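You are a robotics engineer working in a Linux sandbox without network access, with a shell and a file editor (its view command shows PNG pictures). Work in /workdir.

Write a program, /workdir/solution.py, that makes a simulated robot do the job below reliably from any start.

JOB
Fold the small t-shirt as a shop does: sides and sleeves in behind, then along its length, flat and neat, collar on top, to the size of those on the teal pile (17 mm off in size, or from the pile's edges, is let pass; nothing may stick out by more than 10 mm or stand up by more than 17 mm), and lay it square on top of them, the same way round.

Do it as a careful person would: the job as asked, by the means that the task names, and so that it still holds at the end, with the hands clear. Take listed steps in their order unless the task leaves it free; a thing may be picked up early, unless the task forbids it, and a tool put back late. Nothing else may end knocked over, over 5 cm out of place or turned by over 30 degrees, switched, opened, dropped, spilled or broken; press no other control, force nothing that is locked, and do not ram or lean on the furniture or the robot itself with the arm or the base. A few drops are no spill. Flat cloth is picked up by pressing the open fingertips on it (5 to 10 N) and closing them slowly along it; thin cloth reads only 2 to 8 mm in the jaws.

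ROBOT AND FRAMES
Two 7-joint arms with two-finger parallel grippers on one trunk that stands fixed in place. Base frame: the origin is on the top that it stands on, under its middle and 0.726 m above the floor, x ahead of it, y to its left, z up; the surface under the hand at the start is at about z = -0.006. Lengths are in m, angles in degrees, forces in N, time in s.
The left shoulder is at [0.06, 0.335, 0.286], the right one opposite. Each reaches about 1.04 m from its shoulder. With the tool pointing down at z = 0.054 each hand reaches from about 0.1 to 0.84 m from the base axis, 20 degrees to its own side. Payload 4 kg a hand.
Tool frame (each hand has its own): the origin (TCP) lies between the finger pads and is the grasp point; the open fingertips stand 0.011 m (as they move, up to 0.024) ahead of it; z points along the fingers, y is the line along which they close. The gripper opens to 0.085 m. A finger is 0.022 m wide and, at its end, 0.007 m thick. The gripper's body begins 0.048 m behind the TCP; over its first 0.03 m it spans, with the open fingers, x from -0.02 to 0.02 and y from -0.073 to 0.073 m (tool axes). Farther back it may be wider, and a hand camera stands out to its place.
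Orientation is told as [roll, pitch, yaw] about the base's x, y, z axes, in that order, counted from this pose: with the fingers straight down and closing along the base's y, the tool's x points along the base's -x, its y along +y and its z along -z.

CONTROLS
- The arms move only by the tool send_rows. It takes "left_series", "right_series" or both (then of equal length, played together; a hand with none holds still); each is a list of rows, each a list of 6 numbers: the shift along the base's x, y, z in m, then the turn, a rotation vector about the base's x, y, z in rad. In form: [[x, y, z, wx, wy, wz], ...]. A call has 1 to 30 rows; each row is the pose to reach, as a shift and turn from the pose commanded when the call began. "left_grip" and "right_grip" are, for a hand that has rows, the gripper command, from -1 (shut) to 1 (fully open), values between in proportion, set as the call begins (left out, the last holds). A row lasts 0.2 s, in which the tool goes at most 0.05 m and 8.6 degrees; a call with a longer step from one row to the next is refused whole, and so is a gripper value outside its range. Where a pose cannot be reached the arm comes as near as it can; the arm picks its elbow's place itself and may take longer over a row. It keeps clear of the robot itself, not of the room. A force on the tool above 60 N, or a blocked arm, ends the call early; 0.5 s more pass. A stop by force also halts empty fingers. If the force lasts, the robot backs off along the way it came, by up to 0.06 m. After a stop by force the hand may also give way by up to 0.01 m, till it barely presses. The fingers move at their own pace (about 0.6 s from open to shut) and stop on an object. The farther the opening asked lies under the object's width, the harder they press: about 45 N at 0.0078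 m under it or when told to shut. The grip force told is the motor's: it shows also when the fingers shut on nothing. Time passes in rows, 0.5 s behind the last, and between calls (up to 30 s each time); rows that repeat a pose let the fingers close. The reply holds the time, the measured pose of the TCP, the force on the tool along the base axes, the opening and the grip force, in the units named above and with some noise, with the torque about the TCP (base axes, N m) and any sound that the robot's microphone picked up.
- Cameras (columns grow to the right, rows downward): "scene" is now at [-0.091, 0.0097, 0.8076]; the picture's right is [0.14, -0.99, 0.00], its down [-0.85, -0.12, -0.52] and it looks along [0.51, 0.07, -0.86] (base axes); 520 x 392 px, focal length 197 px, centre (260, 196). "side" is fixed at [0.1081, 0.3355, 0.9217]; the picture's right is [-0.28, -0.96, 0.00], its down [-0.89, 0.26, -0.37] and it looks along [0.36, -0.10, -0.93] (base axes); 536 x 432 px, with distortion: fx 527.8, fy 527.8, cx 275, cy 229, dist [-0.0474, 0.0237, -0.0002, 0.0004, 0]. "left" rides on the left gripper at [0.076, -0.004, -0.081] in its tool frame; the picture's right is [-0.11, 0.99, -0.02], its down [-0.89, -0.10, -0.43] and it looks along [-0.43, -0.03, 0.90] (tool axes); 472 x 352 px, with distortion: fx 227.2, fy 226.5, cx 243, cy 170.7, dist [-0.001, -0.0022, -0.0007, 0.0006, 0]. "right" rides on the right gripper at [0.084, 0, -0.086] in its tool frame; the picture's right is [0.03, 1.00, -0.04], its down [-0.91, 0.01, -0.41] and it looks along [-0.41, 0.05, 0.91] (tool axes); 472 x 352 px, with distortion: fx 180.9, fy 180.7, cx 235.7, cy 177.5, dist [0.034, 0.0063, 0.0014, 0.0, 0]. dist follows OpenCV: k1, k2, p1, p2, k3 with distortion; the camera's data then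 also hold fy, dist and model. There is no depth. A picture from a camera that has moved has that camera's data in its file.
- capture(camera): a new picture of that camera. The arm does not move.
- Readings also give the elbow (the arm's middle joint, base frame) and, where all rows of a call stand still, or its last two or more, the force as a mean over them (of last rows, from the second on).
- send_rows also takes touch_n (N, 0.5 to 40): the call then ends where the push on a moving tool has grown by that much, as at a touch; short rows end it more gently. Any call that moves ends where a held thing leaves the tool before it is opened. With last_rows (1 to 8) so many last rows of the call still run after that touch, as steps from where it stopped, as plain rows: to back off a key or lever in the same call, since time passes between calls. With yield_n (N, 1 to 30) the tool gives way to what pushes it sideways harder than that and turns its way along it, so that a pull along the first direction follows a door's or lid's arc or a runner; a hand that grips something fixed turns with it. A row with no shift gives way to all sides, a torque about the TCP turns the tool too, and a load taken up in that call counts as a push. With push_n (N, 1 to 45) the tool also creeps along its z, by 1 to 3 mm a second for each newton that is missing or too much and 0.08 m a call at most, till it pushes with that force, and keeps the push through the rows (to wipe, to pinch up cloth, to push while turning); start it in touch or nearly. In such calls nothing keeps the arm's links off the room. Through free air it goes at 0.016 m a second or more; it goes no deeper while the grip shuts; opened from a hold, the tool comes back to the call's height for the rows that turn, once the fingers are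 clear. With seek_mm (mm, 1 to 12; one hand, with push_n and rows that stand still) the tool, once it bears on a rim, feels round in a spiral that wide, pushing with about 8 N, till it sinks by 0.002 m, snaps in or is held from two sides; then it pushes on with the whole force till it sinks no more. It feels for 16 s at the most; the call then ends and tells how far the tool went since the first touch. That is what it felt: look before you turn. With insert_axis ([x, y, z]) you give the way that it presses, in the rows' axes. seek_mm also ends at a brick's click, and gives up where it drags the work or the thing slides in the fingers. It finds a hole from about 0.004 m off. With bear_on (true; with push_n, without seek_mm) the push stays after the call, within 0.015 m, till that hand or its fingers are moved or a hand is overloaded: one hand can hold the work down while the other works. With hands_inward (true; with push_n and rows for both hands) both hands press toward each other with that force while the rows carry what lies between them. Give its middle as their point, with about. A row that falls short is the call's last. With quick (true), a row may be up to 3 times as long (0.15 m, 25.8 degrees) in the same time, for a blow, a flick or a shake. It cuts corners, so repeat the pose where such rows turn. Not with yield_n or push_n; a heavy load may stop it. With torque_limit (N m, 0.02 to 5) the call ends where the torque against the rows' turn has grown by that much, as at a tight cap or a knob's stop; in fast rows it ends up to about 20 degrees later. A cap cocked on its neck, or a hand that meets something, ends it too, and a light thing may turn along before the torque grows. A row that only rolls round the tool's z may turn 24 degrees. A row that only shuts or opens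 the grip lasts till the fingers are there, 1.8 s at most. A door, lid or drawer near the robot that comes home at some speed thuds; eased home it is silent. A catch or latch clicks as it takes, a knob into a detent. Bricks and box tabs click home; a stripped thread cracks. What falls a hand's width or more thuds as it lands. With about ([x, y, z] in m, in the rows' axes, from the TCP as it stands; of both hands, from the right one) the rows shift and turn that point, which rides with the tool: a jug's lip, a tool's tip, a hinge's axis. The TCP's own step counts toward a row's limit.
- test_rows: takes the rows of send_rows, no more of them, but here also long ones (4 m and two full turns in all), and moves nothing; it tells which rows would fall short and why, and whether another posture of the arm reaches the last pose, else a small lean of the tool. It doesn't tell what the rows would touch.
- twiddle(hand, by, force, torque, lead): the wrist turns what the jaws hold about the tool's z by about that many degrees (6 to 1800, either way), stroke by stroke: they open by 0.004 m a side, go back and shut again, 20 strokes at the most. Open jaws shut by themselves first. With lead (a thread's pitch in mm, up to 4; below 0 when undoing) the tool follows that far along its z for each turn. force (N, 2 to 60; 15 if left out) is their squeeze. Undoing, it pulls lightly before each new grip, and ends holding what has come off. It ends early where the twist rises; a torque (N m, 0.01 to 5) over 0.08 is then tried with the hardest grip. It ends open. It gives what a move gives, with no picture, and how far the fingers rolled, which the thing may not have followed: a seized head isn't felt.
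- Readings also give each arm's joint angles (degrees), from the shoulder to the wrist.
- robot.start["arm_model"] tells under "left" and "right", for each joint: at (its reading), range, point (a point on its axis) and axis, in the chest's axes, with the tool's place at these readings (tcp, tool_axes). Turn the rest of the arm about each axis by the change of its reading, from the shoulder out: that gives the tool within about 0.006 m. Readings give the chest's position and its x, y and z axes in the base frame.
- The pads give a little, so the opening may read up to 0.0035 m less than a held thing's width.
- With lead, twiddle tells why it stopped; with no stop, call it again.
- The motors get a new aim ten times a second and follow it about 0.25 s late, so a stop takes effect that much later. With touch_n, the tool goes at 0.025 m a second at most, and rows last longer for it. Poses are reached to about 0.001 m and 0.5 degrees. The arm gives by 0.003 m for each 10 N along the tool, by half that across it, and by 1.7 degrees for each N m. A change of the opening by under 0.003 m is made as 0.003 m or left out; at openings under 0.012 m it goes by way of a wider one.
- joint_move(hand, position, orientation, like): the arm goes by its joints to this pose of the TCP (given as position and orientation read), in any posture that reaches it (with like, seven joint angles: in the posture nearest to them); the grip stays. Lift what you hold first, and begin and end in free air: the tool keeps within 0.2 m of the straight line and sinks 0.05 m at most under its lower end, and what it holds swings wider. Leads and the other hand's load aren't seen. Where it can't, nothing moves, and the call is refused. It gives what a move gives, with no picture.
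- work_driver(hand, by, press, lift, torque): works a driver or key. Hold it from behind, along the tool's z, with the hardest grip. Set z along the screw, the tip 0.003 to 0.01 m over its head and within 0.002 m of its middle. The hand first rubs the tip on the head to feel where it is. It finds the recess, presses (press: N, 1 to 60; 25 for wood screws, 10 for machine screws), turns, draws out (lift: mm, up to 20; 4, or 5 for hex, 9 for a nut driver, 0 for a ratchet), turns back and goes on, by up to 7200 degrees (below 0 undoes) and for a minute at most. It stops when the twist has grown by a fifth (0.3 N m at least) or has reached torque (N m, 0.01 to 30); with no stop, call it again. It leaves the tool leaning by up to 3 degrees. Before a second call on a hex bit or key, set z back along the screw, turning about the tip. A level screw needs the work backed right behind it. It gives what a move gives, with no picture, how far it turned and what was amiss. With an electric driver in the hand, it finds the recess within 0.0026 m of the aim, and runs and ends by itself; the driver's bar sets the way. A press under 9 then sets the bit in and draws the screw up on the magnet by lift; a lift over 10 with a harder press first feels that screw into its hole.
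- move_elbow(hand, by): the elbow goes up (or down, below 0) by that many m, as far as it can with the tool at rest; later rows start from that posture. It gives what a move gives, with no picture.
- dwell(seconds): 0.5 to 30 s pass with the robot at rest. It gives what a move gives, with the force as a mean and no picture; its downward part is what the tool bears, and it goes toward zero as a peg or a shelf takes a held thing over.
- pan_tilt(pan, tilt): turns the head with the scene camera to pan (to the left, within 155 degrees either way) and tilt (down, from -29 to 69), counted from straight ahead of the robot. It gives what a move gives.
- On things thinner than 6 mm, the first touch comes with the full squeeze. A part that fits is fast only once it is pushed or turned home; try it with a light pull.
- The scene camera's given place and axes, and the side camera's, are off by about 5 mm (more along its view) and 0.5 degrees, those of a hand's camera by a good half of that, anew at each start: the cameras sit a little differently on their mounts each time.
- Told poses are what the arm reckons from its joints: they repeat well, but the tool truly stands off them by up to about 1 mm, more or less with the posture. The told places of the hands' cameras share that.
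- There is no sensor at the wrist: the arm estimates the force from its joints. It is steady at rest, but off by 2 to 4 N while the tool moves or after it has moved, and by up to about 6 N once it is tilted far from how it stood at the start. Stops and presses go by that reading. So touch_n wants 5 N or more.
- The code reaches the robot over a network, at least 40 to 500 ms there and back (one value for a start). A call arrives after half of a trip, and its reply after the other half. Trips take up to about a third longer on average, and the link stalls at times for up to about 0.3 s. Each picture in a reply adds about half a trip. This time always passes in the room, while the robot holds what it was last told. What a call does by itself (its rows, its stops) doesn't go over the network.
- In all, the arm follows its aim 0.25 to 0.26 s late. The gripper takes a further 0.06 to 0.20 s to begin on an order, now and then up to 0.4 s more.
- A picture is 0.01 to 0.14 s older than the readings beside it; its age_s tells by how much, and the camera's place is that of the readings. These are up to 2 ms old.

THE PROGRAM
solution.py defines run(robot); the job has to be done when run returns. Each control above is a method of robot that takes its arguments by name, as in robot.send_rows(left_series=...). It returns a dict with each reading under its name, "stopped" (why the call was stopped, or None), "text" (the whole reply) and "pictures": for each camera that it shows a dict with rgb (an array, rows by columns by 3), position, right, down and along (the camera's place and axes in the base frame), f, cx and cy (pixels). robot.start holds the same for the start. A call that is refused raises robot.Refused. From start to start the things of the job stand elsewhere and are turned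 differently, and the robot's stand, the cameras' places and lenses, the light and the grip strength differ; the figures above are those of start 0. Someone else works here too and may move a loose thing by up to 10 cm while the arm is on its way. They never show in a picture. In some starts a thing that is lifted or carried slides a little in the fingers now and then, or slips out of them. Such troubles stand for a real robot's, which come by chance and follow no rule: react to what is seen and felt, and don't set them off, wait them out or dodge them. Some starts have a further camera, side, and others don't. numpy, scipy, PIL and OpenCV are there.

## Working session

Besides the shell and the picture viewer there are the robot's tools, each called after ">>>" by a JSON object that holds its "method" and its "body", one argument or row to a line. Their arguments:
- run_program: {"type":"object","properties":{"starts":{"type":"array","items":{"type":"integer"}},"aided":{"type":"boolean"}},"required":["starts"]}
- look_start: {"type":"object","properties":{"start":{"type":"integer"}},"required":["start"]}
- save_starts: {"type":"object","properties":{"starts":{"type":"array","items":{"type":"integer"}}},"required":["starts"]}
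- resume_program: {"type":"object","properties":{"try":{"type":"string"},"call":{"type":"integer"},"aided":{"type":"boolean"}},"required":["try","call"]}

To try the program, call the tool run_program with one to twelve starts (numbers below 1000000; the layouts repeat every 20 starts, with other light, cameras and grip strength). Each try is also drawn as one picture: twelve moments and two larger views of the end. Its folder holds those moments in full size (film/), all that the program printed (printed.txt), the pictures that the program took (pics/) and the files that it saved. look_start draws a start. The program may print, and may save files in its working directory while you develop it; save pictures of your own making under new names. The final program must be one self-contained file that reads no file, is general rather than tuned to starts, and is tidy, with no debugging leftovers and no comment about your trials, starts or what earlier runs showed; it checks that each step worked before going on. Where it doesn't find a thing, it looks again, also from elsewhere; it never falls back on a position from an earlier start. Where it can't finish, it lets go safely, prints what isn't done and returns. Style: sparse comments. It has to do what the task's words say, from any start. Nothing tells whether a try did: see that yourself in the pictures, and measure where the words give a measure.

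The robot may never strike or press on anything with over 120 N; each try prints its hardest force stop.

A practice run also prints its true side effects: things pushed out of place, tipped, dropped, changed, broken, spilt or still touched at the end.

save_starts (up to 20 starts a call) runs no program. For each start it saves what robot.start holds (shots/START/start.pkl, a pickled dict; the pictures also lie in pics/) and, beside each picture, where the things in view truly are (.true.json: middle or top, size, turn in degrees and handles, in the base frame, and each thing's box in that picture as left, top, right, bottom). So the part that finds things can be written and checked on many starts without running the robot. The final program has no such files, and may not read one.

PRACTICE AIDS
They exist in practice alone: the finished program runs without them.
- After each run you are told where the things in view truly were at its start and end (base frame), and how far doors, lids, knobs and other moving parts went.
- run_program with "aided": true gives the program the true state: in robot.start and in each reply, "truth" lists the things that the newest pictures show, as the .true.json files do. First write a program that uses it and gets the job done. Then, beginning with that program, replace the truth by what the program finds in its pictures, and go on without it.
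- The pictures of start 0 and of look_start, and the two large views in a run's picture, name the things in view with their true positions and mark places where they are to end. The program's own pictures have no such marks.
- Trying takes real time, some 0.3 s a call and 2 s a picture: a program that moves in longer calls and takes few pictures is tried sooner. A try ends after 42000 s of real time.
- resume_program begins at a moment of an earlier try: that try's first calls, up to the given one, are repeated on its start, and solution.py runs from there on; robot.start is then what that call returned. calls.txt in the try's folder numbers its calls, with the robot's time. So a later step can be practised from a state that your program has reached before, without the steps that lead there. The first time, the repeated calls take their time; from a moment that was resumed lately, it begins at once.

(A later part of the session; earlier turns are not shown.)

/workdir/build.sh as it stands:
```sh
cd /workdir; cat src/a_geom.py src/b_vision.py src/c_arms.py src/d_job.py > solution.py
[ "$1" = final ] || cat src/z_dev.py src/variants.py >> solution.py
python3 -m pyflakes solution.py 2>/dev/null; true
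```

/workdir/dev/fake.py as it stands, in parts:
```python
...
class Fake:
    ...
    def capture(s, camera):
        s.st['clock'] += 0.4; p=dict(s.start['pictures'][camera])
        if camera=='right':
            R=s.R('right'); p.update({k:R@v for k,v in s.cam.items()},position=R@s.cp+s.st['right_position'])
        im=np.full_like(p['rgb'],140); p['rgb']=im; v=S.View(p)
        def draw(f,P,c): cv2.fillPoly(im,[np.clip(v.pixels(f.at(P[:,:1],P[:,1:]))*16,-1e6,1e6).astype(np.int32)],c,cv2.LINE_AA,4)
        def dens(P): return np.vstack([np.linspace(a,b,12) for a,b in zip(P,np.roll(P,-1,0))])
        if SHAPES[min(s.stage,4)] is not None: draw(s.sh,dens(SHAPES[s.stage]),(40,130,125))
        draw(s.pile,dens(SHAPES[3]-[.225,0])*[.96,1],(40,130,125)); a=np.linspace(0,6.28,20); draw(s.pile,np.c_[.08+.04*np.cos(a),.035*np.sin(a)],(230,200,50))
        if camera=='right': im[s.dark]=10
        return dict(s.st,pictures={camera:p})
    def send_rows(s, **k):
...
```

View /workdir/b.png

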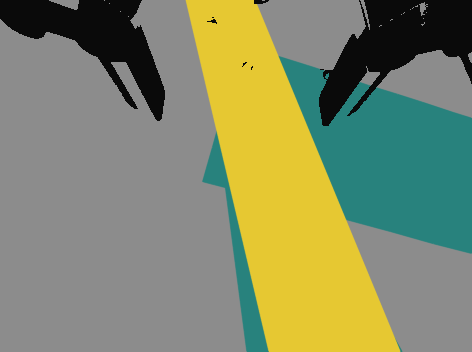

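>>> {"method": "run_program", "body": {
  "starts": [0,1,3,4,5,9,13,14,15,16,18,19],
  "aided": true
}}

```text
start 0: the program ran to its end; ended at 6 s after 2 calls; force stops 0; side effects: none; picture: runs/008_start0/film.png
truly, at the start (base frame, m): small t-shirt middle [0.431, 0.106, 0.0], its own corners (two of the hem, then the upper outer ends) [[0.255, -0.119, 0.0], [0.162, 0.201, 0.0], [0.47, 0.38, 0.001], [0.611, -0.104, 0.001]], the middle of its top edge [0.625, 0.163, 0.0], 100% lying open; easter banner middle [0.387, 0.481, 0.067], turned -72.0 degrees; checked napkin middle [0.544, 0.618, 0.005], its own corners [[0.436, 0.724, -0.005], [0.464, 0.51, -0.005], [0.65, 0.5, -0.005], [0.615, 0.733, -0.005]], 48% lying open; banner block middle [0.379, 0.507, 0.006], turned -72.0 degrees; dark red mat middle [0.438, 0.126, -0.004], turned -85.0 degrees; plaster lamb middle [0.25, 0.495, 0.034], turned -160.0 degrees; square basket middle [0.28, 0.69, 0.009], turned -85.0 degrees; folded t-shirt middle [0.398, -0.35, 0.024]
truly, at the end (base frame, m): small t-shirt middle [0.431, 0.106, 0.0], its own corners (two of the hem, then the upper outer ends) [[0.255, -0.119, 0.0], [0.162, 0.201, 0.0], [0.47, 0.38, 0.001], [0.611, -0.104, 0.001]], the middle of its top edge [0.625, 0.163, 0.0], 100% lying open; easter banner middle [0.387, 0.481, 0.067], turned -72.0 degrees; banner block middle [0.379, 0.507, 0.006], turned -72.0 degrees; dark red mat middle [0.438, 0.126, -0.004], turned -85.0 degrees; plaster lamb middle [0.25, 0.495, 0.034], turned -160.0 degrees; checked napkin middle [0.544, 0.618, 0.005], its own corners [[0.436, 0.724, -0.005], [0.464, 0.51, -0.005], [0.65, 0.5, -0.005], [0.615, 0.733, -0.005]], 48% lying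 open; square basket middle [0.28, 0.69, 0.009], turned -85.0 degrees
FAILED ['find the shirt and the pile'] KeyError('clock')

start 1: the program ran to its end; ended at 8 s after 2 calls; force stops 0; side effects: none; picture: runs/008_start1/film.png
truly, at the start (base frame, m): small t-shirt middle [0.395, 0.033, 0.002], its own corners (two of the hem, then the upper outer ends) [[0.163, -0.134, 0.001], [0.163, 0.199, 0.002], [0.51, 0.285, 0.002], [0.509, -0.22, 0.002]], the middle of its top edge [0.598, 0.033, 0.001], 100% lying open; easter banner middle [0.454, 0.382, 0.068], turned -84.0 degrees; banner block middle [0.452, 0.41, 0.007], turned -84.0 degrees; plaster lamb middle [0.278, 0.435, 0.035], turned 151.0 degrees; dark red mat middle [0.37, 0.028, -0.003], turned -95.0 degrees; checked napkin middle [0.607, 0.498, 0.007], its own corners [[0.521, 0.622, -0.004], [0.509, 0.407, -0.004], [0.69, 0.363, -0.004], [0.699, 0.598, -0.004]], 48% lying open; square basket middle [0.381, 0.613, 0.01], turned -94.0 degrees
truly, at the end (base frame, m): small t-shirt middle [0.395, 0.033, 0.002], its own corners (two of the hem, then the upper outer ends) [[0.163, -0.134, 0.001], [0.163, 0.199, 0.002], [0.51, 0.285, 0.002], [0.509, -0.22, 0.002]], the middle of its top edge [0.598, 0.033, 0.001], 100% lying open; easter banner middle [0.454, 0.382, 0.068], turned -84.0 degrees; banner block middle [0.452, 0.41, 0.007], turned -84.0 degrees; plaster lamb middle [0.278, 0.435, 0.035], turned 151.0 degrees; dark red mat middle [0.37, 0.028, -0.003], turned -95.0 degrees; checked napkin middle [0.607, 0.498, 0.007], its own corners [[0.521, 0.622, -0.004], [0.509, 0.407, -0.004], [0.69, 0.363, -0.004], [0.699, 0.598, -0.004]], 48% lying open; square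 basket middle [0.381, 0.613, 0.01], turned -94.0 degrees
FAILED ['find the shirt and the pile'] KeyError('clock')

start 3: the program ran to its end; ended at 7 s after 2 calls; force stops 0; side effects: none; picture: runs/008_start3/film.png
truly, at the start (base frame, m): small t-shirt middle [0.478, -0.011, -0.002], its own corners (two of the hem, then the upper outer ends) [[0.267, -0.204, -0.003], [0.228, 0.126, -0.002], [0.561, 0.253, -0.001], [0.621, -0.248, -0.001]], the middle of its top edge [0.678, 0.013, -0.007], 100% lying open; easter banner middle [0.479, 0.365, 0.065], turned -94.0 degrees; banner block middle [0.481, 0.392, 0.004], turned -94.0 degrees; plaster lamb middle [0.316, 0.375, 0.032], turned -180.0 degrees; folded t-shirt middle [0.478, -0.464, 0.021]; folded t-shirt middle [0.486, -0.466, 0.001]; dark red mat middle [0.394, 0.004, -0.006], turned -87.0 degrees; checked napkin middle [0.626, 0.483, 0.003], its own corners [[0.526, 0.597, -0.008], [0.537, 0.382, -0.008], [0.721, 0.357, -0.008], [0.706, 0.592, -0.008]], 48% lying open
truly, at the end (base frame, m): small t-shirt middle [0.478, -0.011, -0.002], its own corners (two of the hem, then the upper outer ends) [[0.267, -0.204, -0.003], [0.228, 0.126, -0.002], [0.561, 0.253, -0.001], [0.621, -0.248, -0.001]], the middle of its top edge [0.678, 0.013, -0.007], 100% lying open; easter banner middle [0.479, 0.365, 0.065], turned -94.0 degrees; banner block middle [0.481, 0.392, 0.004], turned -94.0 degrees; plaster lamb middle [0.316, 0.375, 0.032], turned -180.0 degrees; dark red mat middle [0.394, 0.004, -0.006], turned -87.0 degrees; checked napkin middle [0.626, 0.483, 0.003], its own corners [[0.526, 0.597, -0.008], [0.537, 0.382, -0.008], [0.721, 0.357, -0.008], [0.706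, 0.592, -0.008]], 48% lying open; square basket middle [0.376, 0.578, 0.007], turned -91.0 degrees
FAILED ['find the shirt and the pile'] KeyError('clock')

start 4: the program ran to its end; ended at 8 s after 2 calls; force stops 0; side effects: none; picture: runs/008_start4/film.png
truly, at the start (base frame, m): small t-shirt middle [0.419, 0.006, -0.002], its own corners (two of the hem, then the upper outer ends) [[0.209, -0.186, -0.002], [0.169, 0.144, -0.002], [0.502, 0.271, -0.001], [0.563, -0.23, -0.001]], the middle of its top edge [0.62, 0.031, -0.002], 100% lying open; easter banner middle [0.422, 0.378, 0.065], turned -92.0 degrees; banner block middle [0.423, 0.406, 0.004], turned -92.0 degrees; plaster lamb middle [0.295, 0.407, 0.032], turned -168.0 degrees; dark red mat middle [0.411, 0.017, -0.006], turned -95.0 degrees; checked napkin middle [0.612, 0.486, 0.003], its own corners [[0.521, 0.607, -0.007], [0.516, 0.391, -0.007], [0.698, 0.353, -0.007], [0.7, 0.588, -0.007]], 48% lying open; folded t-shirt middle [0.399, -0.413, 0.022]; folded t-shirt middle [0.404, -0.42, 0.002]; square basket middle [0.352, 0.587, 0.007], turned -79.0 degrees
truly, at the end (base frame, m): small t-shirt middle [0.419, 0.006, -0.002], its own corners (two of the hem, then the upper outer ends) [[0.209, -0.186, -0.002], [0.169, 0.144, -0.002], [0.502, 0.271, -0.001], [0.563, -0.23, -0.001]], the middle of its top edge [0.62, 0.031, -0.002], 100% lying open; easter banner middle [0.422, 0.378, 0.065], turned -92.0 degrees; banner block middle [0.423, 0.406, 0.004], turned -92.0 degrees; plaster lamb middle [0.295, 0.407, 0.032], turned -168.0 degrees; dark red mat middle [0.411, 0.017, -0.006], turned -95.0 degrees; checked napkin middle [0.612, 0.486, 0.003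], its own corners [[0.521, 0.607, -0.007], [0.516, 0.391, -0.007], [0.698, 0.353, -0.007], [0.7, 0.588, -0.007]], 48% lying open; square basket middle [0.352, 0.587, 0.007], turned -79.0 degrees
FAILED ['find the shirt and the pile'] KeyError('clock')

start 5: the program ran to its end; ended at 7 s after 2 calls; force stops 0; side effects: none; picture: runs/008_start5/film.png
truly, at the start (base frame, m): small t-shirt middle [0.424, 0.062, 0.004], its own corners (two of the hem, then the upper outer ends) [[0.203, -0.119, 0.003], [0.183, 0.214, 0.004], [0.523, 0.321, 0.004], [0.554, -0.183, 0.004]], the middle of its top edge [0.626, 0.074, 0.003], 100% lying open; easter banner middle [0.461, 0.403, 0.07], turned -87.0 degrees; banner block middle [0.46, 0.431, 0.009], turned -87.0 degrees; plaster lamb middle [0.292, 0.433, 0.037], turned 169.0 degrees; dark red mat middle [0.42, 0.036, -0.001], turned -94.0 degrees; checked napkin middle [0.615, 0.5, 0.009], its own corners [[0.526, 0.623, -0.002], [0.517, 0.407, -0.002], [0.699, 0.366, -0.002], [0.704, 0.601, -0.002]], 48% lying open; square basket middle [0.381, 0.603, 0.012], turned -93.0 degrees
truly, at the end (base frame, m): small t-shirt middle [0.424, 0.062, 0.004], its own corners (two of the hem, then the upper outer ends) [[0.203, -0.119, 0.003], [0.183, 0.214, 0.004], [0.523, 0.321, 0.004], [0.554, -0.183, 0.004]], the middle of its top edge [0.626, 0.074, 0.003], 100% lying open; easter banner middle [0.461, 0.403, 0.07], turned -87.0 degrees; banner block middle [0.46, 0.431, 0.009], turned -87.0 degrees; plaster lamb middle [0.292, 0.433, 0.037], turned 169.0 degrees; dark red mat middle [0.42, 0.036, -0.001], turned -94.0 degrees; square basket middle [0.381, 0.603, 0.012], turned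 -93.0 degrees; checked napkin middle [0.615, 0.5, 0.009], its own corners [[0.526, 0.623, -0.002], [0.517, 0.407, -0.002], [0.699, 0.366, -0.002], [0.704, 0.601, -0.002]], 48% lying open
FAILED ['find the shirt and the pile'] KeyError('clock')

start 9: the program ran to its end; ended at 7 s after 2 calls; force stops 0; side effects: none; picture: runs/008_start9/film.png
truly, at the start (base frame, m): small t-shirt middle [0.44, -0.026, 0.002], its own corners (two of the hem, then the upper outer ends) [[0.233, -0.222, 0.002], [0.188, 0.108, 0.002], [0.519, 0.24, 0.003], [0.588, -0.26, 0.003]], the middle of its top edge [0.641, 0.002, 0.002], 100% lying open; easter banner middle [0.408, 0.342, 0.069], turned -87.0 degrees; dark red mat middle [0.41, -0.02, -0.002], turned -83.0 degrees; banner block middle [0.407, 0.369, 0.008], turned -87.0 degrees; plaster lamb middle [0.26, 0.344, 0.036], turned -174.0 degrees; folded t-shirt middle [0.428, -0.484, 0.026]; folded t-shirt middle [0.431, -0.492, 0.006]
truly, at the end (base frame, m): small t-shirt middle [0.44, -0.026, 0.002], its own corners (two of the hem, then the upper outer ends) [[0.233, -0.222, 0.002], [0.188, 0.108, 0.002], [0.519, 0.24, 0.003], [0.588, -0.26, 0.003]], the middle of its top edge [0.641, 0.002, 0.002], 100% lying open; easter banner middle [0.408, 0.342, 0.069], turned -87.0 degrees; banner block middle [0.407, 0.369, 0.008], turned -87.0 degrees; plaster lamb middle [0.26, 0.344, 0.036], turned -174.0 degrees; dark red mat middle [0.41, -0.02, -0.002], turned -83.0 degrees; checked napkin middle [0.565, 0.469, 0.007], its own corners [[0.459, 0.578, -0.003], [0.482, 0.363, -0.003], [0.667, 0.348, -0.003], [0.639, 0.582, -0.003]], 48% lying open; square basket middle [0.312, 0.558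, 0.011], turned -80.0 degrees
FAILED ['find the shirt and the pile'] KeyError('clock')

start 13: the program ran to its end; ended at 7 s after 2 calls; force stops 0; side effects: none; picture: runs/008_start13/film.png
truly, at the start (base frame, m): small t-shirt middle [0.452, 0.011, 0.006], its own corners (two of the hem, then the upper outer ends) [[0.225, -0.162, 0.005], [0.216, 0.171, 0.006], [0.56, 0.266, 0.006], [0.574, -0.238, 0.006]], the middle of its top edge [0.655, 0.016, 0.005], 100% lying open; easter banner middle [0.457, 0.389, 0.073], turned -97.0 degrees; dark red mat middle [0.458, 0.012, 0.002], turned -92.0 degrees; banner block middle [0.46, 0.417, 0.012], turned -97.0 degrees; plaster lamb middle [0.342, 0.423, 0.04], turned 167.0 degrees; folded t-shirt middle [0.315, -0.413, 0.029]; checked napkin middle [0.654, 0.481, 0.011], its own corners [[0.568, 0.606, 0.0], [0.555, 0.39, 0.0], [0.736, 0.346, 0.0], [0.746, 0.581, 0.0]], 48% lying open; folded t-shirt middle [0.32, -0.42, 0.009]; square basket middle [0.423, 0.588, 0.015], turned -94.0 degrees
truly, at the end (base frame, m): small t-shirt middle [0.452, 0.011, 0.006], its own corners (two of the hem, then the upper outer ends) [[0.225, -0.162, 0.005], [0.216, 0.171, 0.006], [0.56, 0.266, 0.006], [0.574, -0.238, 0.006]], the middle of its top edge [0.655, 0.016, 0.005], 100% lying open; easter banner middle [0.457, 0.389, 0.073], turned -97.0 degrees; banner block middle [0.46, 0.417, 0.012], turned -97.0 degrees; plaster lamb middle [0.342, 0.423, 0.04], turned 167.0 degrees; dark red mat middle [0.458, 0.012, 0.002], turned -92.0 degrees; square basket middle [0.423, 0.588, 0.015], turned -94.0 degrees; checked napkin middle [0.654, 0.481, 0.011], its own corners [[0.568, 0.606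, 0.0], [0.555, 0.39, 0.0], [0.736, 0.346, 0.0], [0.746, 0.581, 0.0]], 48% lying open
FAILED ['find the shirt and the pile'] KeyError('clock')

start 14: the program ran to its end; ended at 6 s after 2 calls; force stops 0; side effects: none; picture: runs/008_start14/film.png
truly, at the start (base frame, m): small t-shirt middle [0.408, 0.099, 0.001], its own corners (two of the hem, then the upper outer ends) [[0.217, -0.114, 0.0], [0.146, 0.212, 0.001], [0.466, 0.37, 0.001], [0.574, -0.124, 0.001]], the middle of its top edge [0.606, 0.142, 0.0], 100% lying open; easter banner middle [0.346, 0.508, 0.067], turned -107.0 degrees; checked napkin middle [0.538, 0.62, 0.006], its own corners [[0.435, 0.731, -0.005], [0.454, 0.516, -0.005], [0.639, 0.498, -0.005], [0.614, 0.732, -0.005]], 48% lying open; banner block middle [0.353, 0.534, 0.006], turned -106.0 degrees; dark red mat middle [0.407, 0.132, -0.004], turned -85.0 degrees; plaster lamb middle [0.227, 0.499, 0.034], turned -146.0 degrees; square basket middle [0.263, 0.705, 0.009], turned -75.0 degrees; folded t-shirt middle [0.515, -0.292, 0.024]; folded t-shirt middle [0.522, -0.296, 0.004]
truly, at the end (base frame, m): small t-shirt middle [0.408, 0.099, 0.001], its own corners (two of the hem, then the upper outer ends) [[0.217, -0.114, 0.0], [0.146, 0.212, 0.001], [0.466, 0.37, 0.001], [0.574, -0.124, 0.001]], the middle of its top edge [0.606, 0.142, 0.0], 100% lying open; easter banner middle [0.346, 0.508, 0.067], turned -107.0 degrees; banner block middle [0.353, 0.534, 0.006], turned -106.0 degrees; dark red mat middle [0.407, 0.132, -0.004], turned -85.0 degrees; plaster lamb middle [0.227, 0.499, 0.034], turned -146.0 degrees; checked napkin middle [0.538, 0.62, 0.006], its own corners [[0.435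, 0.731, -0.005], [0.454, 0.516, -0.005], [0.639, 0.498, -0.005], [0.614, 0.732, -0.005]], 48% lying open; square basket middle [0.263, 0.705, 0.009], turned -75.0 degrees
FAILED ['find the shirt and the pile'] KeyError('clock')

start 15: the program ran to its end; ended at 7 s after 2 calls; force stops 0; side effects: none; picture: runs/008_start15/film.png
truly, at the start (base frame, m): small t-shirt middle [0.428, 0.056, 0.005], its own corners (two of the hem, then the upper outer ends) [[0.225, -0.145, 0.004], [0.173, 0.184, 0.005], [0.501, 0.324, 0.005], [0.581, -0.175, 0.006]], the middle of its top edge [0.628, 0.088, 0.004], 100% lying open; dark red mat middle [0.436, 0.06, 0.001], turned -86.0 degrees; easter banner middle [0.408, 0.415, 0.072], turned -111.0 degrees; banner block middle [0.418, 0.44, 0.011], turned -111.0 degrees; plaster lamb middle [0.263, 0.427, 0.039], turned -157.0 degrees; folded t-shirt middle [0.507, -0.399, 0.028]; folded t-shirt middle [0.515, -0.396, 0.008]
truly, at the end (base frame, m): small t-shirt middle [0.428, 0.056, 0.005], its own corners (two of the hem, then the upper outer ends) [[0.225, -0.145, 0.004], [0.173, 0.184, 0.005], [0.501, 0.324, 0.005], [0.581, -0.175, 0.006]], the middle of its top edge [0.628, 0.088, 0.004], 100% lying open; easter banner middle [0.408, 0.415, 0.072], turned -111.0 degrees; banner block middle [0.418, 0.44, 0.011], turned -111.0 degrees; plaster lamb middle [0.263, 0.427, 0.039], turned -157.0 degrees; dark red mat middle [0.436, 0.06, 0.001], turned -86.0 degrees; checked napkin middle [0.571, 0.538, 0.01], its own corners [[0.47, 0.651, -0.001], [0.483, 0.436, -0.001], [0.667, 0.413, -0.001], [0.65, 0.647, -0.001]], 48% lying open; square basket middle [0.328, 0.617, 0.014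], turned -87.0 degrees
FAILED ['find the shirt and the pile'] KeyError('clock')

start 16: the program ran to its end; ended at 7 s after 2 calls; force stops 0; side effects: none; picture: runs/008_start16/film.png
truly, at the start (base frame, m): small t-shirt middle [0.47, -0.027, -0.002], its own corners (two of the hem, then the upper outer ends) [[0.265, -0.226, -0.003], [0.216, 0.103, -0.002], [0.545, 0.24, -0.002], [0.621, -0.259, -0.002]], the middle of its top edge [0.67, 0.003, -0.003], 100% lying open; easter banner middle [0.432, 0.375, 0.065], turned -88.0 degrees; banner block middle [0.431, 0.402, 0.004], turned -88.0 degrees; folded t-shirt middle [0.498, -0.445, 0.021]; folded t-shirt middle [0.496, -0.453, 0.001]; plaster lamb middle [0.31, 0.392, 0.032], turned -163.0 degrees; dark red mat middle [0.419, 0.007, -0.006], turned -86.0 degrees; checked napkin middle [0.604, 0.492, 0.003], its own corners [[0.503, 0.605, -0.008], [0.517, 0.389, -0.008], [0.701, 0.367, -0.008], [0.683, 0.601, -0.008]], 48% lying open
truly, at the end (base frame, m): small t-shirt middle [0.47, -0.027, -0.002], its own corners (two of the hem, then the upper outer ends) [[0.265, -0.226, -0.003], [0.216, 0.103, -0.002], [0.545, 0.24, -0.002], [0.621, -0.259, -0.002]], the middle of its top edge [0.67, 0.003, -0.003], 100% lying open; easter banner middle [0.432, 0.375, 0.065], turned -88.0 degrees; banner block middle [0.431, 0.402, 0.004], turned -88.0 degrees; plaster lamb middle [0.31, 0.392, 0.032], turned -163.0 degrees; dark red mat middle [0.419, 0.007, -0.006], turned -86.0 degrees; checked napkin middle [0.604, 0.492, 0.003], its own corners [[0.503, 0.605, -0.008], [0.517, 0.389, -0.008], [0.701, 0.367, -0.008], [0.683, 0.601, -0.008]], 48% lying open; square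 basket middle [0.362, 0.571, 0.007], turned -87.0 degrees
FAILED ['find the shirt and the pile'] KeyError('clock')

start 18: the program ran to its end; ended at 7 s after 2 calls; force stops 0; side effects: none; picture: runs/008_start18/film.png
truly, at the start (base frame, m): small t-shirt middle [0.421, -0.018, 0.005], its own corners (two of the hem, then the upper outer ends) [[0.187, -0.182, 0.005], [0.191, 0.151, 0.005], [0.539, 0.232, 0.006], [0.527, -0.27, 0.004]], the middle of its top edge [0.624, -0.021, 0.004], 100% lying open; easter banner middle [0.475, 0.368, 0.072], turned -96.0 degrees; dark red mat middle [0.361, 0.016, 0.001], turned -97.0 degrees; banner block middle [0.477, 0.395, 0.011], turned -96.0 degrees; plaster lamb middle [0.325, 0.412, 0.039], turned 178.0 degrees; folded t-shirt middle [0.284, -0.466, 0.029]; folded t-shirt middle [0.291, -0.471, 0.009]
truly, at the end (base frame, m): small t-shirt middle [0.421, -0.018, 0.005], its own corners (two of the hem, then the upper outer ends) [[0.187, -0.182, 0.005], [0.191, 0.151, 0.005], [0.539, 0.232, 0.006], [0.527, -0.27, 0.004]], the middle of its top edge [0.624, -0.021, 0.004], 100% lying open; easter banner middle [0.475, 0.368, 0.072], turned -96.0 degrees; banner block middle [0.477, 0.395, 0.011], turned -96.0 degrees; plaster lamb middle [0.325, 0.412, 0.039], turned 178.0 degrees; dark red mat middle [0.361, 0.016, 0.001], turned -97.0 degrees; checked napkin middle [0.64, 0.453, 0.01], its own corners [[0.559, 0.581, 0.0], [0.537, 0.366, 0.0], [0.715, 0.314, 0.0], [0.736, 0.548, 0.0]], 48% lying open; square basket middle [0.389, 0.578, 0.014], turned -91.0 degrees
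FAILED ['find the shirt and the pile'] KeyError('clock')

start 19: the program ran to its end; ended at 7 s after 2 calls; force stops 0; side effects: none; picture: runs/008_start19/film.png
truly, at the start (base frame, m): small t-shirt middle [0.457, -0.002, 0.006], its own corners (two of the hem, then the upper outer ends) [[0.231, -0.178, 0.005], [0.219, 0.155, 0.006], [0.561, 0.254, 0.006], [0.581, -0.25, 0.006]], the middle of its top edge [0.659, 0.006, 0.005], 100% lying open; easter banner middle [0.446, 0.396, 0.072], turned -82.0 degrees; banner block middle [0.442, 0.423, 0.011], turned -82.0 degrees; dark red mat middle [0.446, 0.03, 0.001], turned -94.0 degrees; plaster lamb middle [0.334, 0.422, 0.039], turned 141.0 degrees; checked napkin middle [0.658, 0.492, 0.011], its own corners [[0.573, 0.617, 0.0], [0.558, 0.402, 0.0], [0.738, 0.355, 0.0], [0.751, 0.59, 0.0]], 48% lying open; folded t-shirt middle [0.306, -0.418, 0.029]; square basket middle [0.428, 0.602, 0.014], turned -95.0 degrees; folded t-shirt middle [0.314, -0.422, 0.009]
truly, at the end (base frame, m): small t-shirt middle [0.457, -0.002, 0.006], its own corners (two of the hem, then the upper outer ends) [[0.231, -0.178, 0.005], [0.219, 0.155, 0.006], [0.561, 0.254, 0.006], [0.581, -0.25, 0.006]], the middle of its top edge [0.659, 0.006, 0.005], 100% lying open; easter banner middle [0.446, 0.396, 0.072], turned -82.0 degrees; banner block middle [0.442, 0.423, 0.011], turned -82.0 degrees; plaster lamb middle [0.334, 0.422, 0.039], turned 141.0 degrees; dark red mat middle [0.446, 0.03, 0.001], turned -94.0 degrees; square basket middle [0.428, 0.602, 0.014], turned -95.0 degrees; checked napkin middle [0.658, 0.492, 0.011], its own corners [[0.573, 0.617, 0.0], [0.558, 0.402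, 0.0], [0.738, 0.355, 0.0], [0.751, 0.59, 0.0]], 48% lying open
FAILED ['find the shirt and the pile'] KeyError('clock')
```

```bash
cd /workdir && sed -i "s/say(f\"\[{s.n}\] t={r\['clock'\]:.1f} SNAP/say(f\"[{s.n}] SNAP/" src/z_dev.py && sed -i "s/return dict(s.st,pictures={camera:p})/return dict(pictures={camera:p},text='',stopped=None,truth=s.st['truth'])/" dev/fake.py && sh build.sh && python3 dev/fake.py 0 5 && grep -n "SNAP" src/z_dev.py | cut -c1-120; grep -h NOTE runs/008*/log.txt | cut -c1-250; rm -rf runs/008_start*/*.pk*
```

```text
0 140 4 3.1
5 146 4 3.3
16:                say(f"[{s.n}] SNAP {k['camera']} {tag}", *([t[0]['centre'], t[0]['top_z']] if t else []))
```

>>> {"method": "run_program", "body": {
  "starts": [0,1,3,4,5,9,13,14,15,16,18,19],
  "aided": true
}}

```text
start 0: the program ran to its end; ended at 20 s after 8 calls; force stops 0; side effects: folding mat is still touched; picture: runs/009_start0/film.png
truly, at the start (base frame, m): small t-shirt middle [0.431, 0.106, 0.0], its own corners (two of the hem, then the upper outer ends) [[0.255, -0.119, 0.0], [0.162, 0.201, 0.0], [0.47, 0.38, 0.001], [0.611, -0.104, 0.001]], the middle of its top edge [0.625, 0.163, 0.0], 100% lying open; easter banner middle [0.387, 0.481, 0.067], turned -72.0 degrees; checked napkin middle [0.544, 0.618, 0.005], its own corners [[0.436, 0.724, -0.005], [0.464, 0.51, -0.005], [0.65, 0.5, -0.005], [0.615, 0.733, -0.005]], 48% lying open; banner block middle [0.379, 0.507, 0.006], turned -72.0 degrees; dark red mat middle [0.438, 0.126, -0.004], turned -85.0 degrees; plaster lamb middle [0.25, 0.495, 0.034], turned -160.0 degrees; square basket middle [0.28, 0.69, 0.009], turned -85.0 degrees; folded t-shirt middle [0.398, -0.35, 0.024]
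truly, at the end (base frame, m): small t-shirt middle [0.431, 0.106, 0.0], its own corners (two of the hem, then the upper outer ends) [[0.255, -0.119, 0.0], [0.162, 0.201, 0.0], [0.47, 0.38, 0.001], [0.611, -0.104, 0.001]], the middle of its top edge [0.625, 0.163, 0.0], 100% lying open; easter banner middle [0.387, 0.481, 0.067], turned -72.0 degrees; folded t-shirt middle [0.398, -0.35, 0.024]; folded t-shirt middle [0.405, -0.354, 0.004]; dark red mat middle [0.438, 0.126, -0.004], turned -85.0 degrees; banner block middle [0.379, 0.507, 0.006], turned -72.0 degrees; plaster lamb middle [0.25, 0.495, 0.034], turned -160.0 degrees; checked napkin middle [0.544, 0.618, 0.005], its own corners [[0.436, 0.724, -0.005], [0.464, 0.51, -0.005], [0.65, 0.5, -0.005], [0.615, 0.733, -0.005]], 48% lying open; square basket middle [0.28, 0.69, 0.009], turned -85.0 degrees
FAILED ['find the shirt and the pile'] GiveUp('the mat was not felt')

start 1: the program ran to its end; ended at 22 s after 8 calls; force stops 0; side effects: folding mat is still touched; picture: runs/009_start1/film.png
truly, at the start (base frame, m): small t-shirt middle [0.395, 0.033, 0.002], its own corners (two of the hem, then the upper outer ends) [[0.163, -0.134, 0.001], [0.163, 0.199, 0.002], [0.51, 0.285, 0.002], [0.509, -0.22, 0.002]], the middle of its top edge [0.598, 0.033, 0.001], 100% lying open; easter banner middle [0.454, 0.382, 0.068], turned -84.0 degrees; banner block middle [0.452, 0.41, 0.007], turned -84.0 degrees; plaster lamb middle [0.278, 0.435, 0.035], turned 151.0 degrees; dark red mat middle [0.37, 0.028, -0.003], turned -95.0 degrees; checked napkin middle [0.607, 0.498, 0.007], its own corners [[0.521, 0.622, -0.004], [0.509, 0.407, -0.004], [0.69, 0.363, -0.004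], [0.699, 0.598, -0.004]], 48% lying open; square basket middle [0.381, 0.613, 0.01], turned -94.0 degrees
truly, at the end (base frame, m): small t-shirt middle [0.395, 0.033, 0.002], its own corners (two of the hem, then the upper outer ends) [[0.163, -0.134, 0.001], [0.163, 0.199, 0.002], [0.51, 0.285, 0.002], [0.509, -0.22, 0.002]], the middle of its top edge [0.598, 0.033, 0.001], 100% lying open; easter banner middle [0.454, 0.382, 0.068], turned -84.0 degrees; dark red mat middle [0.37, 0.028, -0.003], turned -95.0 degrees; folded t-shirt middle [0.28, -0.418, 0.025]; folded t-shirt middle [0.286, -0.424, 0.005]; banner block middle [0.452, 0.41, 0.007], turned -84.0 degrees; plaster lamb middle [0.278, 0.435, 0.035], turned 151.0 degrees; checked napkin middle [0.607, 0.498, 0.007], its own corners [[0.521, 0.622, -0.004], [0.509, 0.407, -0.004], [0.69, 0.363, -0.004], [0.699, 0.598, -0.004]], 48% lying open; square basket middle [0.381, 0.613, 0.01], turned -94.0 degrees
FAILED ['find the shirt and the pile'] GiveUp('the mat was not felt')

start 3: the program ran to its end; ended at 21 s after 8 calls; force stops 0; side effects: folding mat is still touched; picture: runs/009_start3/film.png
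truly, at the start (base frame, m): small t-shirt middle [0.478, -0.011, -0.002], its own corners (two of the hem, then the upper outer ends) [[0.267, -0.204, -0.003], [0.228, 0.126, -0.002], [0.561, 0.253, -0.001], [0.621, -0.248, -0.001]], the middle of its top edge [0.678, 0.013, -0.007], 100% lying open; easter banner middle [0.479, 0.365, 0.065], turned -94.0 degrees; banner block middle [0.481, 0.392, 0.004], turned -94.0 degrees; plaster lamb middle [0.316, 0.375, 0.032], turned -180.0 degrees; folded t-shirt middle [0.478, -0.464, 0.021]; folded t-shirt middle [0.486, -0.466, 0.001]; dark red mat middle [0.394, 0.004, -0.006], turned -87.0 degrees; checked napkin middle [0.626, 0.483, 0.003], its own corners [[0.526, 0.597, -0.008], [0.537, 0.382, -0.008], [0.721, 0.357, -0.008], [0.706, 0.592, -0.008]], 48% lying open
truly, at the end (base frame, m): small t-shirt middle [0.478, -0.011, -0.002], its own corners (two of the hem, then the upper outer ends) [[0.267, -0.204, -0.003], [0.228, 0.126, -0.002], [0.561, 0.253, -0.001], [0.621, -0.248, -0.001]], the middle of its top edge [0.678, 0.013, -0.007], 100% lying open; easter banner middle [0.479, 0.365, 0.065], turned -94.0 degrees; dark red mat middle [0.394, 0.004, -0.006], turned -87.0 degrees; folded t-shirt middle [0.478, -0.464, 0.021]; folded t-shirt middle [0.486, -0.466, 0.001]; banner block middle [0.481, 0.392, 0.004], turned -94.0 degrees; plaster lamb middle [0.316, 0.375, 0.032], turned -180.0 degrees; checked napkin middle [0.626, 0.483, 0.003], its own corners [[0.526, 0.597, -0.008], [0.537, 0.382, -0.008], [0.721, 0.357, -0.008], [0.706, 0.592, -0.008]], 48% lying open; square basket middle [0.376, 0.578, 0.007], turned -91.0 degrees
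FAILED ['find the shirt and the pile'] GiveUp('the mat was not felt')

start 4: the program ran to its end; ended at 24 s after 8 calls; force stops 0; side effects: folding mat is still touched; picture: runs/009_start4/film.png
truly, at the start (base frame, m): small t-shirt middle [0.419, 0.006, -0.002], its own corners (two of the hem, then the upper outer ends) [[0.209, -0.186, -0.002], [0.169, 0.144, -0.002], [0.502, 0.271, -0.001], [0.563, -0.23, -0.001]], the middle of its top edge [0.62, 0.031, -0.002], 100% lying open; easter banner middle [0.422, 0.378, 0.065], turned -92.0 degrees; banner block middle [0.423, 0.406, 0.004], turned -92.0 degrees; plaster lamb middle [0.295, 0.407, 0.032], turned -168.0 degrees; dark red mat middle [0.411, 0.017, -0.006], turned -95.0 degrees; checked napkin middle [0.612, 0.486, 0.003], its own corners [[0.521, 0.607, -0.007], [0.516, 0.391, -0.007], [0.698, 0.353, -0.007], [0.7, 0.588, -0.007]], 48% lying open; folded t-shirt middle [0.399, -0.413, 0.022]; folded t-shirt middle [0.404, -0.42, 0.002]; square basket middle [0.352, 0.587, 0.007], turned -79.0 degrees
truly, at the end (base frame, m): small t-shirt middle [0.419, 0.006, -0.002], its own corners (two of the hem, then the upper outer ends) [[0.209, -0.186, -0.002], [0.169, 0.144, -0.002], [0.502, 0.271, -0.001], [0.563, -0.23, -0.001]], the middle of its top edge [0.62, 0.031, -0.002], 100% lying open; easter banner middle [0.422, 0.378, 0.065], turned -92.0 degrees; folded t-shirt middle [0.399, -0.413, 0.022]; folded t-shirt middle [0.404, -0.42, 0.002]; dark red mat middle [0.411, 0.017, -0.006], turned -95.0 degrees; banner block middle [0.423, 0.406, 0.004], turned -92.0 degrees; plaster lamb middle [0.295, 0.407, 0.032], turned -168.0 degrees; checked napkin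 middle [0.612, 0.486, 0.003], its own corners [[0.521, 0.607, -0.007], [0.516, 0.391, -0.007], [0.698, 0.353, -0.007], [0.7, 0.588, -0.007]], 48% lying open; square basket middle [0.352, 0.587, 0.007], turned -79.0 degrees
FAILED ['find the shirt and the pile'] GiveUp('the mat was not felt')

start 5: the program ran to its end; ended at 20 s after 8 calls; force stops 0; side effects: folding mat is still touched; picture: runs/009_start5/film.png
truly, at the start (base frame, m): small t-shirt middle [0.424, 0.062, 0.004], its own corners (two of the hem, then the upper outer ends) [[0.203, -0.119, 0.003], [0.183, 0.214, 0.004], [0.523, 0.321, 0.004], [0.554, -0.183, 0.004]], the middle of its top edge [0.626, 0.074, 0.003], 100% lying open; easter banner middle [0.461, 0.403, 0.07], turned -87.0 degrees; banner block middle [0.46, 0.431, 0.009], turned -87.0 degrees; plaster lamb middle [0.292, 0.433, 0.037], turned 169.0 degrees; dark red mat middle [0.42, 0.036, -0.001], turned -94.0 degrees; checked napkin middle [0.615, 0.5, 0.009], its own corners [[0.526, 0.623, -0.002], [0.517, 0.407, -0.002], [0.699, 0.366, -0.002], [0.704, 0.601, -0.002]], 48% lying open; square basket middle [0.381, 0.603, 0.012], turned -93.0 degrees
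truly, at the end (base frame, m): small t-shirt middle [0.424, 0.062, 0.004], its own corners (two of the hem, then the upper outer ends) [[0.203, -0.119, 0.003], [0.183, 0.214, 0.004], [0.523, 0.321, 0.004], [0.554, -0.183, 0.004]], the middle of its top edge [0.626, 0.074, 0.003], 100% lying open; easter banner middle [0.461, 0.403, 0.07], turned -87.0 degrees; dark red mat middle [0.42, 0.036, -0.001], turned -94.0 degrees; banner block middle [0.46, 0.431, 0.009], turned -87.0 degrees; plaster lamb middle [0.292, 0.433, 0.037], turned 169.0 degrees; folded t-shirt middle [0.397, -0.427, 0.007]; folded t-shirt middle [0.391, -0.432, 0.027]; square basket middle [0.381, 0.603, 0.012], turned -93.0 degrees; checked napkin middle [0.615, 0.5, 0.009], its own corners [[0.526, 0.623, -0.002], [0.517, 0.407, -0.002], [0.699, 0.366, -0.002], [0.704, 0.601, -0.002]], 48% lying open
FAILED ['find the shirt and the pile'] GiveUp('the mat was not felt')

start 9: the program ran to its end; ended at 21 s after 8 calls; force stops 0; side effects: folding mat is still touched; picture: runs/009_start9/film.png
truly, at the start (base frame, m): small t-shirt middle [0.44, -0.026, 0.002], its own corners (two of the hem, then the upper outer ends) [[0.233, -0.222, 0.002], [0.188, 0.108, 0.002], [0.519, 0.24, 0.003], [0.588, -0.26, 0.003]], the middle of its top edge [0.641, 0.002, 0.002], 100% lying open; easter banner middle [0.408, 0.342, 0.069], turned -87.0 degrees; dark red mat middle [0.41, -0.02, -0.002], turned -83.0 degrees; banner block middle [0.407, 0.369, 0.008], turned -87.0 degrees; plaster lamb middle [0.26, 0.344, 0.036], turned -174.0 degrees; folded t-shirt middle [0.428, -0.484, 0.026]; folded t-shirt middle [0.431, -0.492, 0.006]
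truly, at the end (base frame, m): small t-shirt middle [0.44, -0.026, 0.002], its own corners (two of the hem, then the upper outer ends) [[0.233, -0.222, 0.002], [0.188, 0.108, 0.002], [0.519, 0.24, 0.003], [0.588, -0.26, 0.003]], the middle of its top edge [0.641, 0.002, 0.002], 100% lying open; easter banner middle [0.408, 0.342, 0.069], turned -87.0 degrees; dark red mat middle [0.41, -0.02, -0.002], turned -83.0 degrees; folded t-shirt middle [0.428, -0.484, 0.026]; folded t-shirt middle [0.431, -0.492, 0.006]; banner block middle [0.407, 0.369, 0.008], turned -87.0 degrees; plaster lamb middle [0.26, 0.344, 0.036], turned -174.0 degrees; checked napkin middle [0.565, 0.469, 0.007], its own corners [[0.459, 0.578, -0.003], [0.482, 0.363, -0.003], [0.667, 0.348, -0.003], [0.639, 0.582, -0.003]], 48% lying open; square basket middle [0.312, 0.558, 0.011], turned -80.0 degrees
FAILED ['find the shirt and the pile'] GiveUp('the mat was not felt')

start 13: the program ran to its end; ended at 21 s after 8 calls; force stops 0; side effects: folding mat is still touched; picture: runs/009_start13/film.png
truly, at the start (base frame, m): small t-shirt middle [0.452, 0.011, 0.006], its own corners (two of the hem, then the upper outer ends) [[0.225, -0.162, 0.005], [0.216, 0.171, 0.006], [0.56, 0.266, 0.006], [0.574, -0.238, 0.006]], the middle of its top edge [0.655, 0.016, 0.005], 100% lying open; easter banner middle [0.457, 0.389, 0.073], turned -97.0 degrees; dark red mat middle [0.458, 0.012, 0.002], turned -92.0 degrees; banner block middle [0.46, 0.417, 0.012], turned -97.0 degrees; plaster lamb middle [0.342, 0.423, 0.04], turned 167.0 degrees; folded t-shirt middle [0.315, -0.413, 0.029]; checked napkin middle [0.654, 0.481, 0.011], its own corners [[0.568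, 0.606, 0.0], [0.555, 0.39, 0.0], [0.736, 0.346, 0.0], [0.746, 0.581, 0.0]], 48% lying open; folded t-shirt middle [0.32, -0.42, 0.009]; square basket middle [0.423, 0.588, 0.015], turned -94.0 degrees
truly, at the end (base frame, m): small t-shirt middle [0.452, 0.011, 0.006], its own corners (two of the hem, then the upper outer ends) [[0.225, -0.162, 0.005], [0.216, 0.171, 0.006], [0.56, 0.266, 0.006], [0.574, -0.238, 0.006]], the middle of its top edge [0.655, 0.016, 0.005], 100% lying open; easter banner middle [0.457, 0.389, 0.073], turned -97.0 degrees; folded t-shirt middle [0.315, -0.413, 0.029]; dark red mat middle [0.458, 0.012, 0.002], turned -92.0 degrees; folded t-shirt middle [0.32, -0.42, 0.009]; banner block middle [0.46, 0.417, 0.012], turned -97.0 degrees; plaster lamb middle [0.342, 0.423, 0.04], turned 167.0 degrees; square basket middle [0.423, 0.588, 0.015], turned -94.0 degrees; checked napkin middle [0.654, 0.481, 0.011], its own corners [[0.568, 0.606, 0.0], [0.555, 0.39, 0.0], [0.736, 0.346, 0.0], [0.746, 0.581, 0.0]], 48% lying open
FAILED ['find the shirt and the pile'] GiveUp('the mat was not felt')

start 14: the program ran to its end; ended at 20 s after 8 calls; force stops 0; side effects: folding mat is still touched; picture: runs/009_start14/film.png
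truly, at the start (base frame, m): small t-shirt middle [0.408, 0.099, 0.001], its own corners (two of the hem, then the upper outer ends) [[0.217, -0.114, 0.0], [0.146, 0.212, 0.001], [0.466, 0.37, 0.001], [0.574, -0.124, 0.001]], the middle of its top edge [0.606, 0.142, 0.0], 100% lying open; easter banner middle [0.346, 0.508, 0.067], turned -107.0 degrees; checked napkin middle [0.538, 0.62, 0.006], its own corners [[0.435, 0.731, -0.005], [0.454, 0.516, -0.005], [0.639, 0.498, -0.005], [0.614, 0.732, -0.005]], 48% lying open; banner block middle [0.353, 0.534, 0.006], turned -106.0 degrees; dark red mat middle [0.407, 0.132, -0.004], turned -85.0 degrees; plaster lamb middle [0.227, 0.499, 0.034], turned -146.0 degrees; square basket middle [0.263, 0.705, 0.009], turned -75.0 degrees; folded t-shirt middle [0.515, -0.292, 0.024]; folded t-shirt middle [0.522, -0.296, 0.004]
truly, at the end (base frame, m): small t-shirt middle [0.408, 0.099, 0.001], its own corners (two of the hem, then the upper outer ends) [[0.217, -0.114, 0.0], [0.146, 0.212, 0.001], [0.466, 0.37, 0.001], [0.574, -0.124, 0.001]], the middle of its top edge [0.606, 0.142, 0.0], 100% lying open; easter banner middle [0.346, 0.508, 0.067], turned -107.0 degrees; folded t-shirt middle [0.515, -0.292, 0.024]; folded t-shirt middle [0.522, -0.296, 0.004]; dark red mat middle [0.407, 0.132, -0.004], turned -85.0 degrees; banner block middle [0.353, 0.534, 0.006], turned -106.0 degrees; plaster lamb middle [0.227, 0.499, 0.034], turned -146.0 degrees; checked napkin middle [0.538, 0.62, 0.006], its own corners [[0.435, 0.731, -0.005], [0.454, 0.516, -0.005], [0.639, 0.498, -0.005], [0.614, 0.732, -0.005]], 48% lying open; square basket middle [0.263, 0.705, 0.009], turned -75.0 degrees
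FAILED ['find the shirt and the pile'] GiveUp('the mat was not felt')

start 15: the program ran to its end; ended at 19 s after 8 calls; force stops 0; side effects: folding mat is still touched; picture: runs/009_start15/film.png
truly, at the start (base frame, m): small t-shirt middle [0.428, 0.056, 0.005], its own corners (two of the hem, then the upper outer ends) [[0.225, -0.145, 0.004], [0.173, 0.184, 0.005], [0.501, 0.324, 0.005], [0.581, -0.175, 0.006]], the middle of its top edge [0.628, 0.088, 0.004], 100% lying open; dark red mat middle [0.436, 0.06, 0.001], turned -86.0 degrees; easter banner middle [0.408, 0.415, 0.072], turned -111.0 degrees; banner block middle [0.418, 0.44, 0.011], turned -111.0 degrees; plaster lamb middle [0.263, 0.427, 0.039], turned -157.0 degrees; folded t-shirt middle [0.507, -0.399, 0.028]; folded t-shirt middle [0.515, -0.396, 0.008]
truly, at the end (base frame, m): small t-shirt middle [0.428, 0.056, 0.005], its own corners (two of the hem, then the upper outer ends) [[0.225, -0.145, 0.004], [0.173, 0.184, 0.005], [0.501, 0.324, 0.005], [0.581, -0.175, 0.006]], the middle of its top edge [0.628, 0.088, 0.004], 100% lying open; easter banner middle [0.408, 0.415, 0.072], turned -111.0 degrees; dark red mat middle [0.436, 0.06, 0.001], turned -86.0 degrees; banner block middle [0.418, 0.44, 0.011], turned -111.0 degrees; folded t-shirt middle [0.507, -0.399, 0.028]; folded t-shirt middle [0.515, -0.396, 0.008]; plaster lamb middle [0.263, 0.427, 0.039], turned -157.0 degrees; checked napkin middle [0.571, 0.538, 0.01], its own corners [[0.47, 0.651, -0.001], [0.483, 0.436, -0.001], [0.667, 0.413, -0.001], [0.65, 0.647, -0.001]], 48% lying open; square basket middle [0.328, 0.617, 0.014], turned -87.0 degrees
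FAILED ['find the shirt and the pile'] GiveUp('the mat was not felt')

start 16: the program ran to its end; ended at 21 s after 8 calls; force stops 0; side effects: folding mat is still touched; picture: runs/009_start16/film.png
truly, at the start (base frame, m): small t-shirt middle [0.47, -0.027, -0.002], its own corners (two of the hem, then the upper outer ends) [[0.265, -0.226, -0.003], [0.216, 0.103, -0.002], [0.545, 0.24, -0.002], [0.621, -0.259, -0.002]], the middle of its top edge [0.67, 0.003, -0.003], 100% lying open; easter banner middle [0.432, 0.375, 0.065], turned -88.0 degrees; banner block middle [0.431, 0.402, 0.004], turned -88.0 degrees; folded t-shirt middle [0.498, -0.445, 0.021]; folded t-shirt middle [0.496, -0.453, 0.001]; plaster lamb middle [0.31, 0.392, 0.032], turned -163.0 degrees; dark red mat middle [0.419, 0.007, -0.006], turned -86.0 degrees; checked napkin middle [0.604, 0.492, 0.003], its own corners [[0.503, 0.605, -0.008], [0.517, 0.389, -0.008], [0.701, 0.367, -0.008], [0.683, 0.601, -0.008]], 48% lying open
truly, at the end (base frame, m): small t-shirt middle [0.47, -0.027, -0.002], its own corners (two of the hem, then the upper outer ends) [[0.265, -0.226, -0.003], [0.216, 0.103, -0.002], [0.545, 0.24, -0.002], [0.621, -0.259, -0.002]], the middle of its top edge [0.67, 0.003, -0.003], 100% lying open; easter banner middle [0.432, 0.375, 0.065], turned -88.0 degrees; folded t-shirt middle [0.498, -0.445, 0.021]; folded t-shirt middle [0.496, -0.453, 0.001]; dark red mat middle [0.419, 0.007, -0.006], turned -86.0 degrees; banner block middle [0.431, 0.402, 0.004], turned -88.0 degrees; plaster lamb middle [0.31, 0.392, 0.032], turned -163.0 degrees; checked napkin middle [0.604, 0.492, 0.003], its own corners [[0.503, 0.605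, -0.008], [0.517, 0.389, -0.008], [0.701, 0.367, -0.008], [0.683, 0.601, -0.008]], 48% lying open; square basket middle [0.362, 0.571, 0.007], turned -87.0 degrees
FAILED ['find the shirt and the pile'] GiveUp('the mat was not felt')

start 18: the program ran to its end; ended at 20 s after 8 calls; force stops 0; side effects: folding mat is still touched; picture: runs/009_start18/film.png
truly, at the start (base frame, m): small t-shirt middle [0.421, -0.018, 0.005], its own corners (two of the hem, then the upper outer ends) [[0.187, -0.182, 0.005], [0.191, 0.151, 0.005], [0.539, 0.232, 0.006], [0.527, -0.27, 0.004]], the middle of its top edge [0.624, -0.021, 0.004], 100% lying open; easter banner middle [0.475, 0.368, 0.072], turned -96.0 degrees; dark red mat middle [0.361, 0.016, 0.001], turned -97.0 degrees; banner block middle [0.477, 0.395, 0.011], turned -96.0 degrees; plaster lamb middle [0.325, 0.412, 0.039], turned 178.0 degrees; folded t-shirt middle [0.284, -0.466, 0.029]; folded t-shirt middle [0.291, -0.471, 0.009]
truly, at the end (base frame, m): small t-shirt middle [0.421, -0.018, 0.005], its own corners (two of the hem, then the upper outer ends) [[0.187, -0.182, 0.005], [0.191, 0.151, 0.005], [0.539, 0.232, 0.006], [0.527, -0.27, 0.004]], the middle of its top edge [0.624, -0.021, 0.004], 100% lying open; easter banner middle [0.475, 0.368, 0.072], turned -96.0 degrees; dark red mat middle [0.361, 0.016, 0.001], turned -97.0 degrees; folded t-shirt middle [0.284, -0.466, 0.029]; folded t-shirt middle [0.291, -0.471, 0.009]; banner block middle [0.477, 0.395, 0.011], turned -96.0 degrees; plaster lamb middle [0.325, 0.412, 0.039], turned 178.0 degrees; checked napkin middle [0.64, 0.453, 0.01], its own corners [[0.559, 0.581, 0.0], [0.537, 0.366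, 0.0], [0.715, 0.314, 0.0], [0.736, 0.548, 0.0]], 48% lying open; square basket middle [0.389, 0.578, 0.014], turned -91.0 degrees
FAILED ['find the shirt and the pile'] GiveUp('the mat was not felt')

start 19: the program ran to its end; ended at 20 s after 8 calls; force stops 0; side effects: folding mat is still touched; picture: runs/009_start19/film.png
truly, at the start (base frame, m): small t-shirt middle [0.457, -0.002, 0.006], its own corners (two of the hem, then the upper outer ends) [[0.231, -0.178, 0.005], [0.219, 0.155, 0.006], [0.561, 0.254, 0.006], [0.581, -0.25, 0.006]], the middle of its top edge [0.659, 0.006, 0.005], 100% lying open; easter banner middle [0.446, 0.396, 0.072], turned -82.0 degrees; banner block middle [0.442, 0.423, 0.011], turned -82.0 degrees; dark red mat middle [0.446, 0.03, 0.001], turned -94.0 degrees; plaster lamb middle [0.334, 0.422, 0.039], turned 141.0 degrees; checked napkin middle [0.658, 0.492, 0.011], its own corners [[0.573, 0.617, 0.0], [0.558, 0.402, 0.0], [0.738, 0.355, 0.0], [0.751, 0.59, 0.0]], 48% lying open; folded t-shirt middle [0.306, -0.418, 0.029]; square basket middle [0.428, 0.602, 0.014], turned -95.0 degrees; folded t-shirt middle [0.314, -0.422, 0.009]
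truly, at the end (base frame, m): small t-shirt middle [0.457, -0.002, 0.006], its own corners (two of the hem, then the upper outer ends) [[0.231, -0.178, 0.005], [0.219, 0.155, 0.006], [0.561, 0.254, 0.006], [0.581, -0.25, 0.006]], the middle of its top edge [0.659, 0.006, 0.005], 100% lying open; easter banner middle [0.446, 0.396, 0.072], turned -82.0 degrees; folded t-shirt middle [0.306, -0.418, 0.029]; folded t-shirt middle [0.314, -0.422, 0.009]; dark red mat middle [0.446, 0.03, 0.001], turned -94.0 degrees; banner block middle [0.442, 0.423, 0.011], turned -82.0 degrees; plaster lamb middle [0.334, 0.422, 0.039], turned 141.0 degrees; square basket middle [0.428, 0.602, 0.014], turned -95.0 degrees; checked napkin middle [0.658, 0.492, 0.011], its own corners [[0.573, 0.617, 0.0], [0.558, 0.402, 0.0], [0.738, 0.355, 0.0], [0.751, 0.59, 0.0]], 48% lying open
FAILED ['find the shirt and the pile'] GiveUp('the mat was not felt')
```

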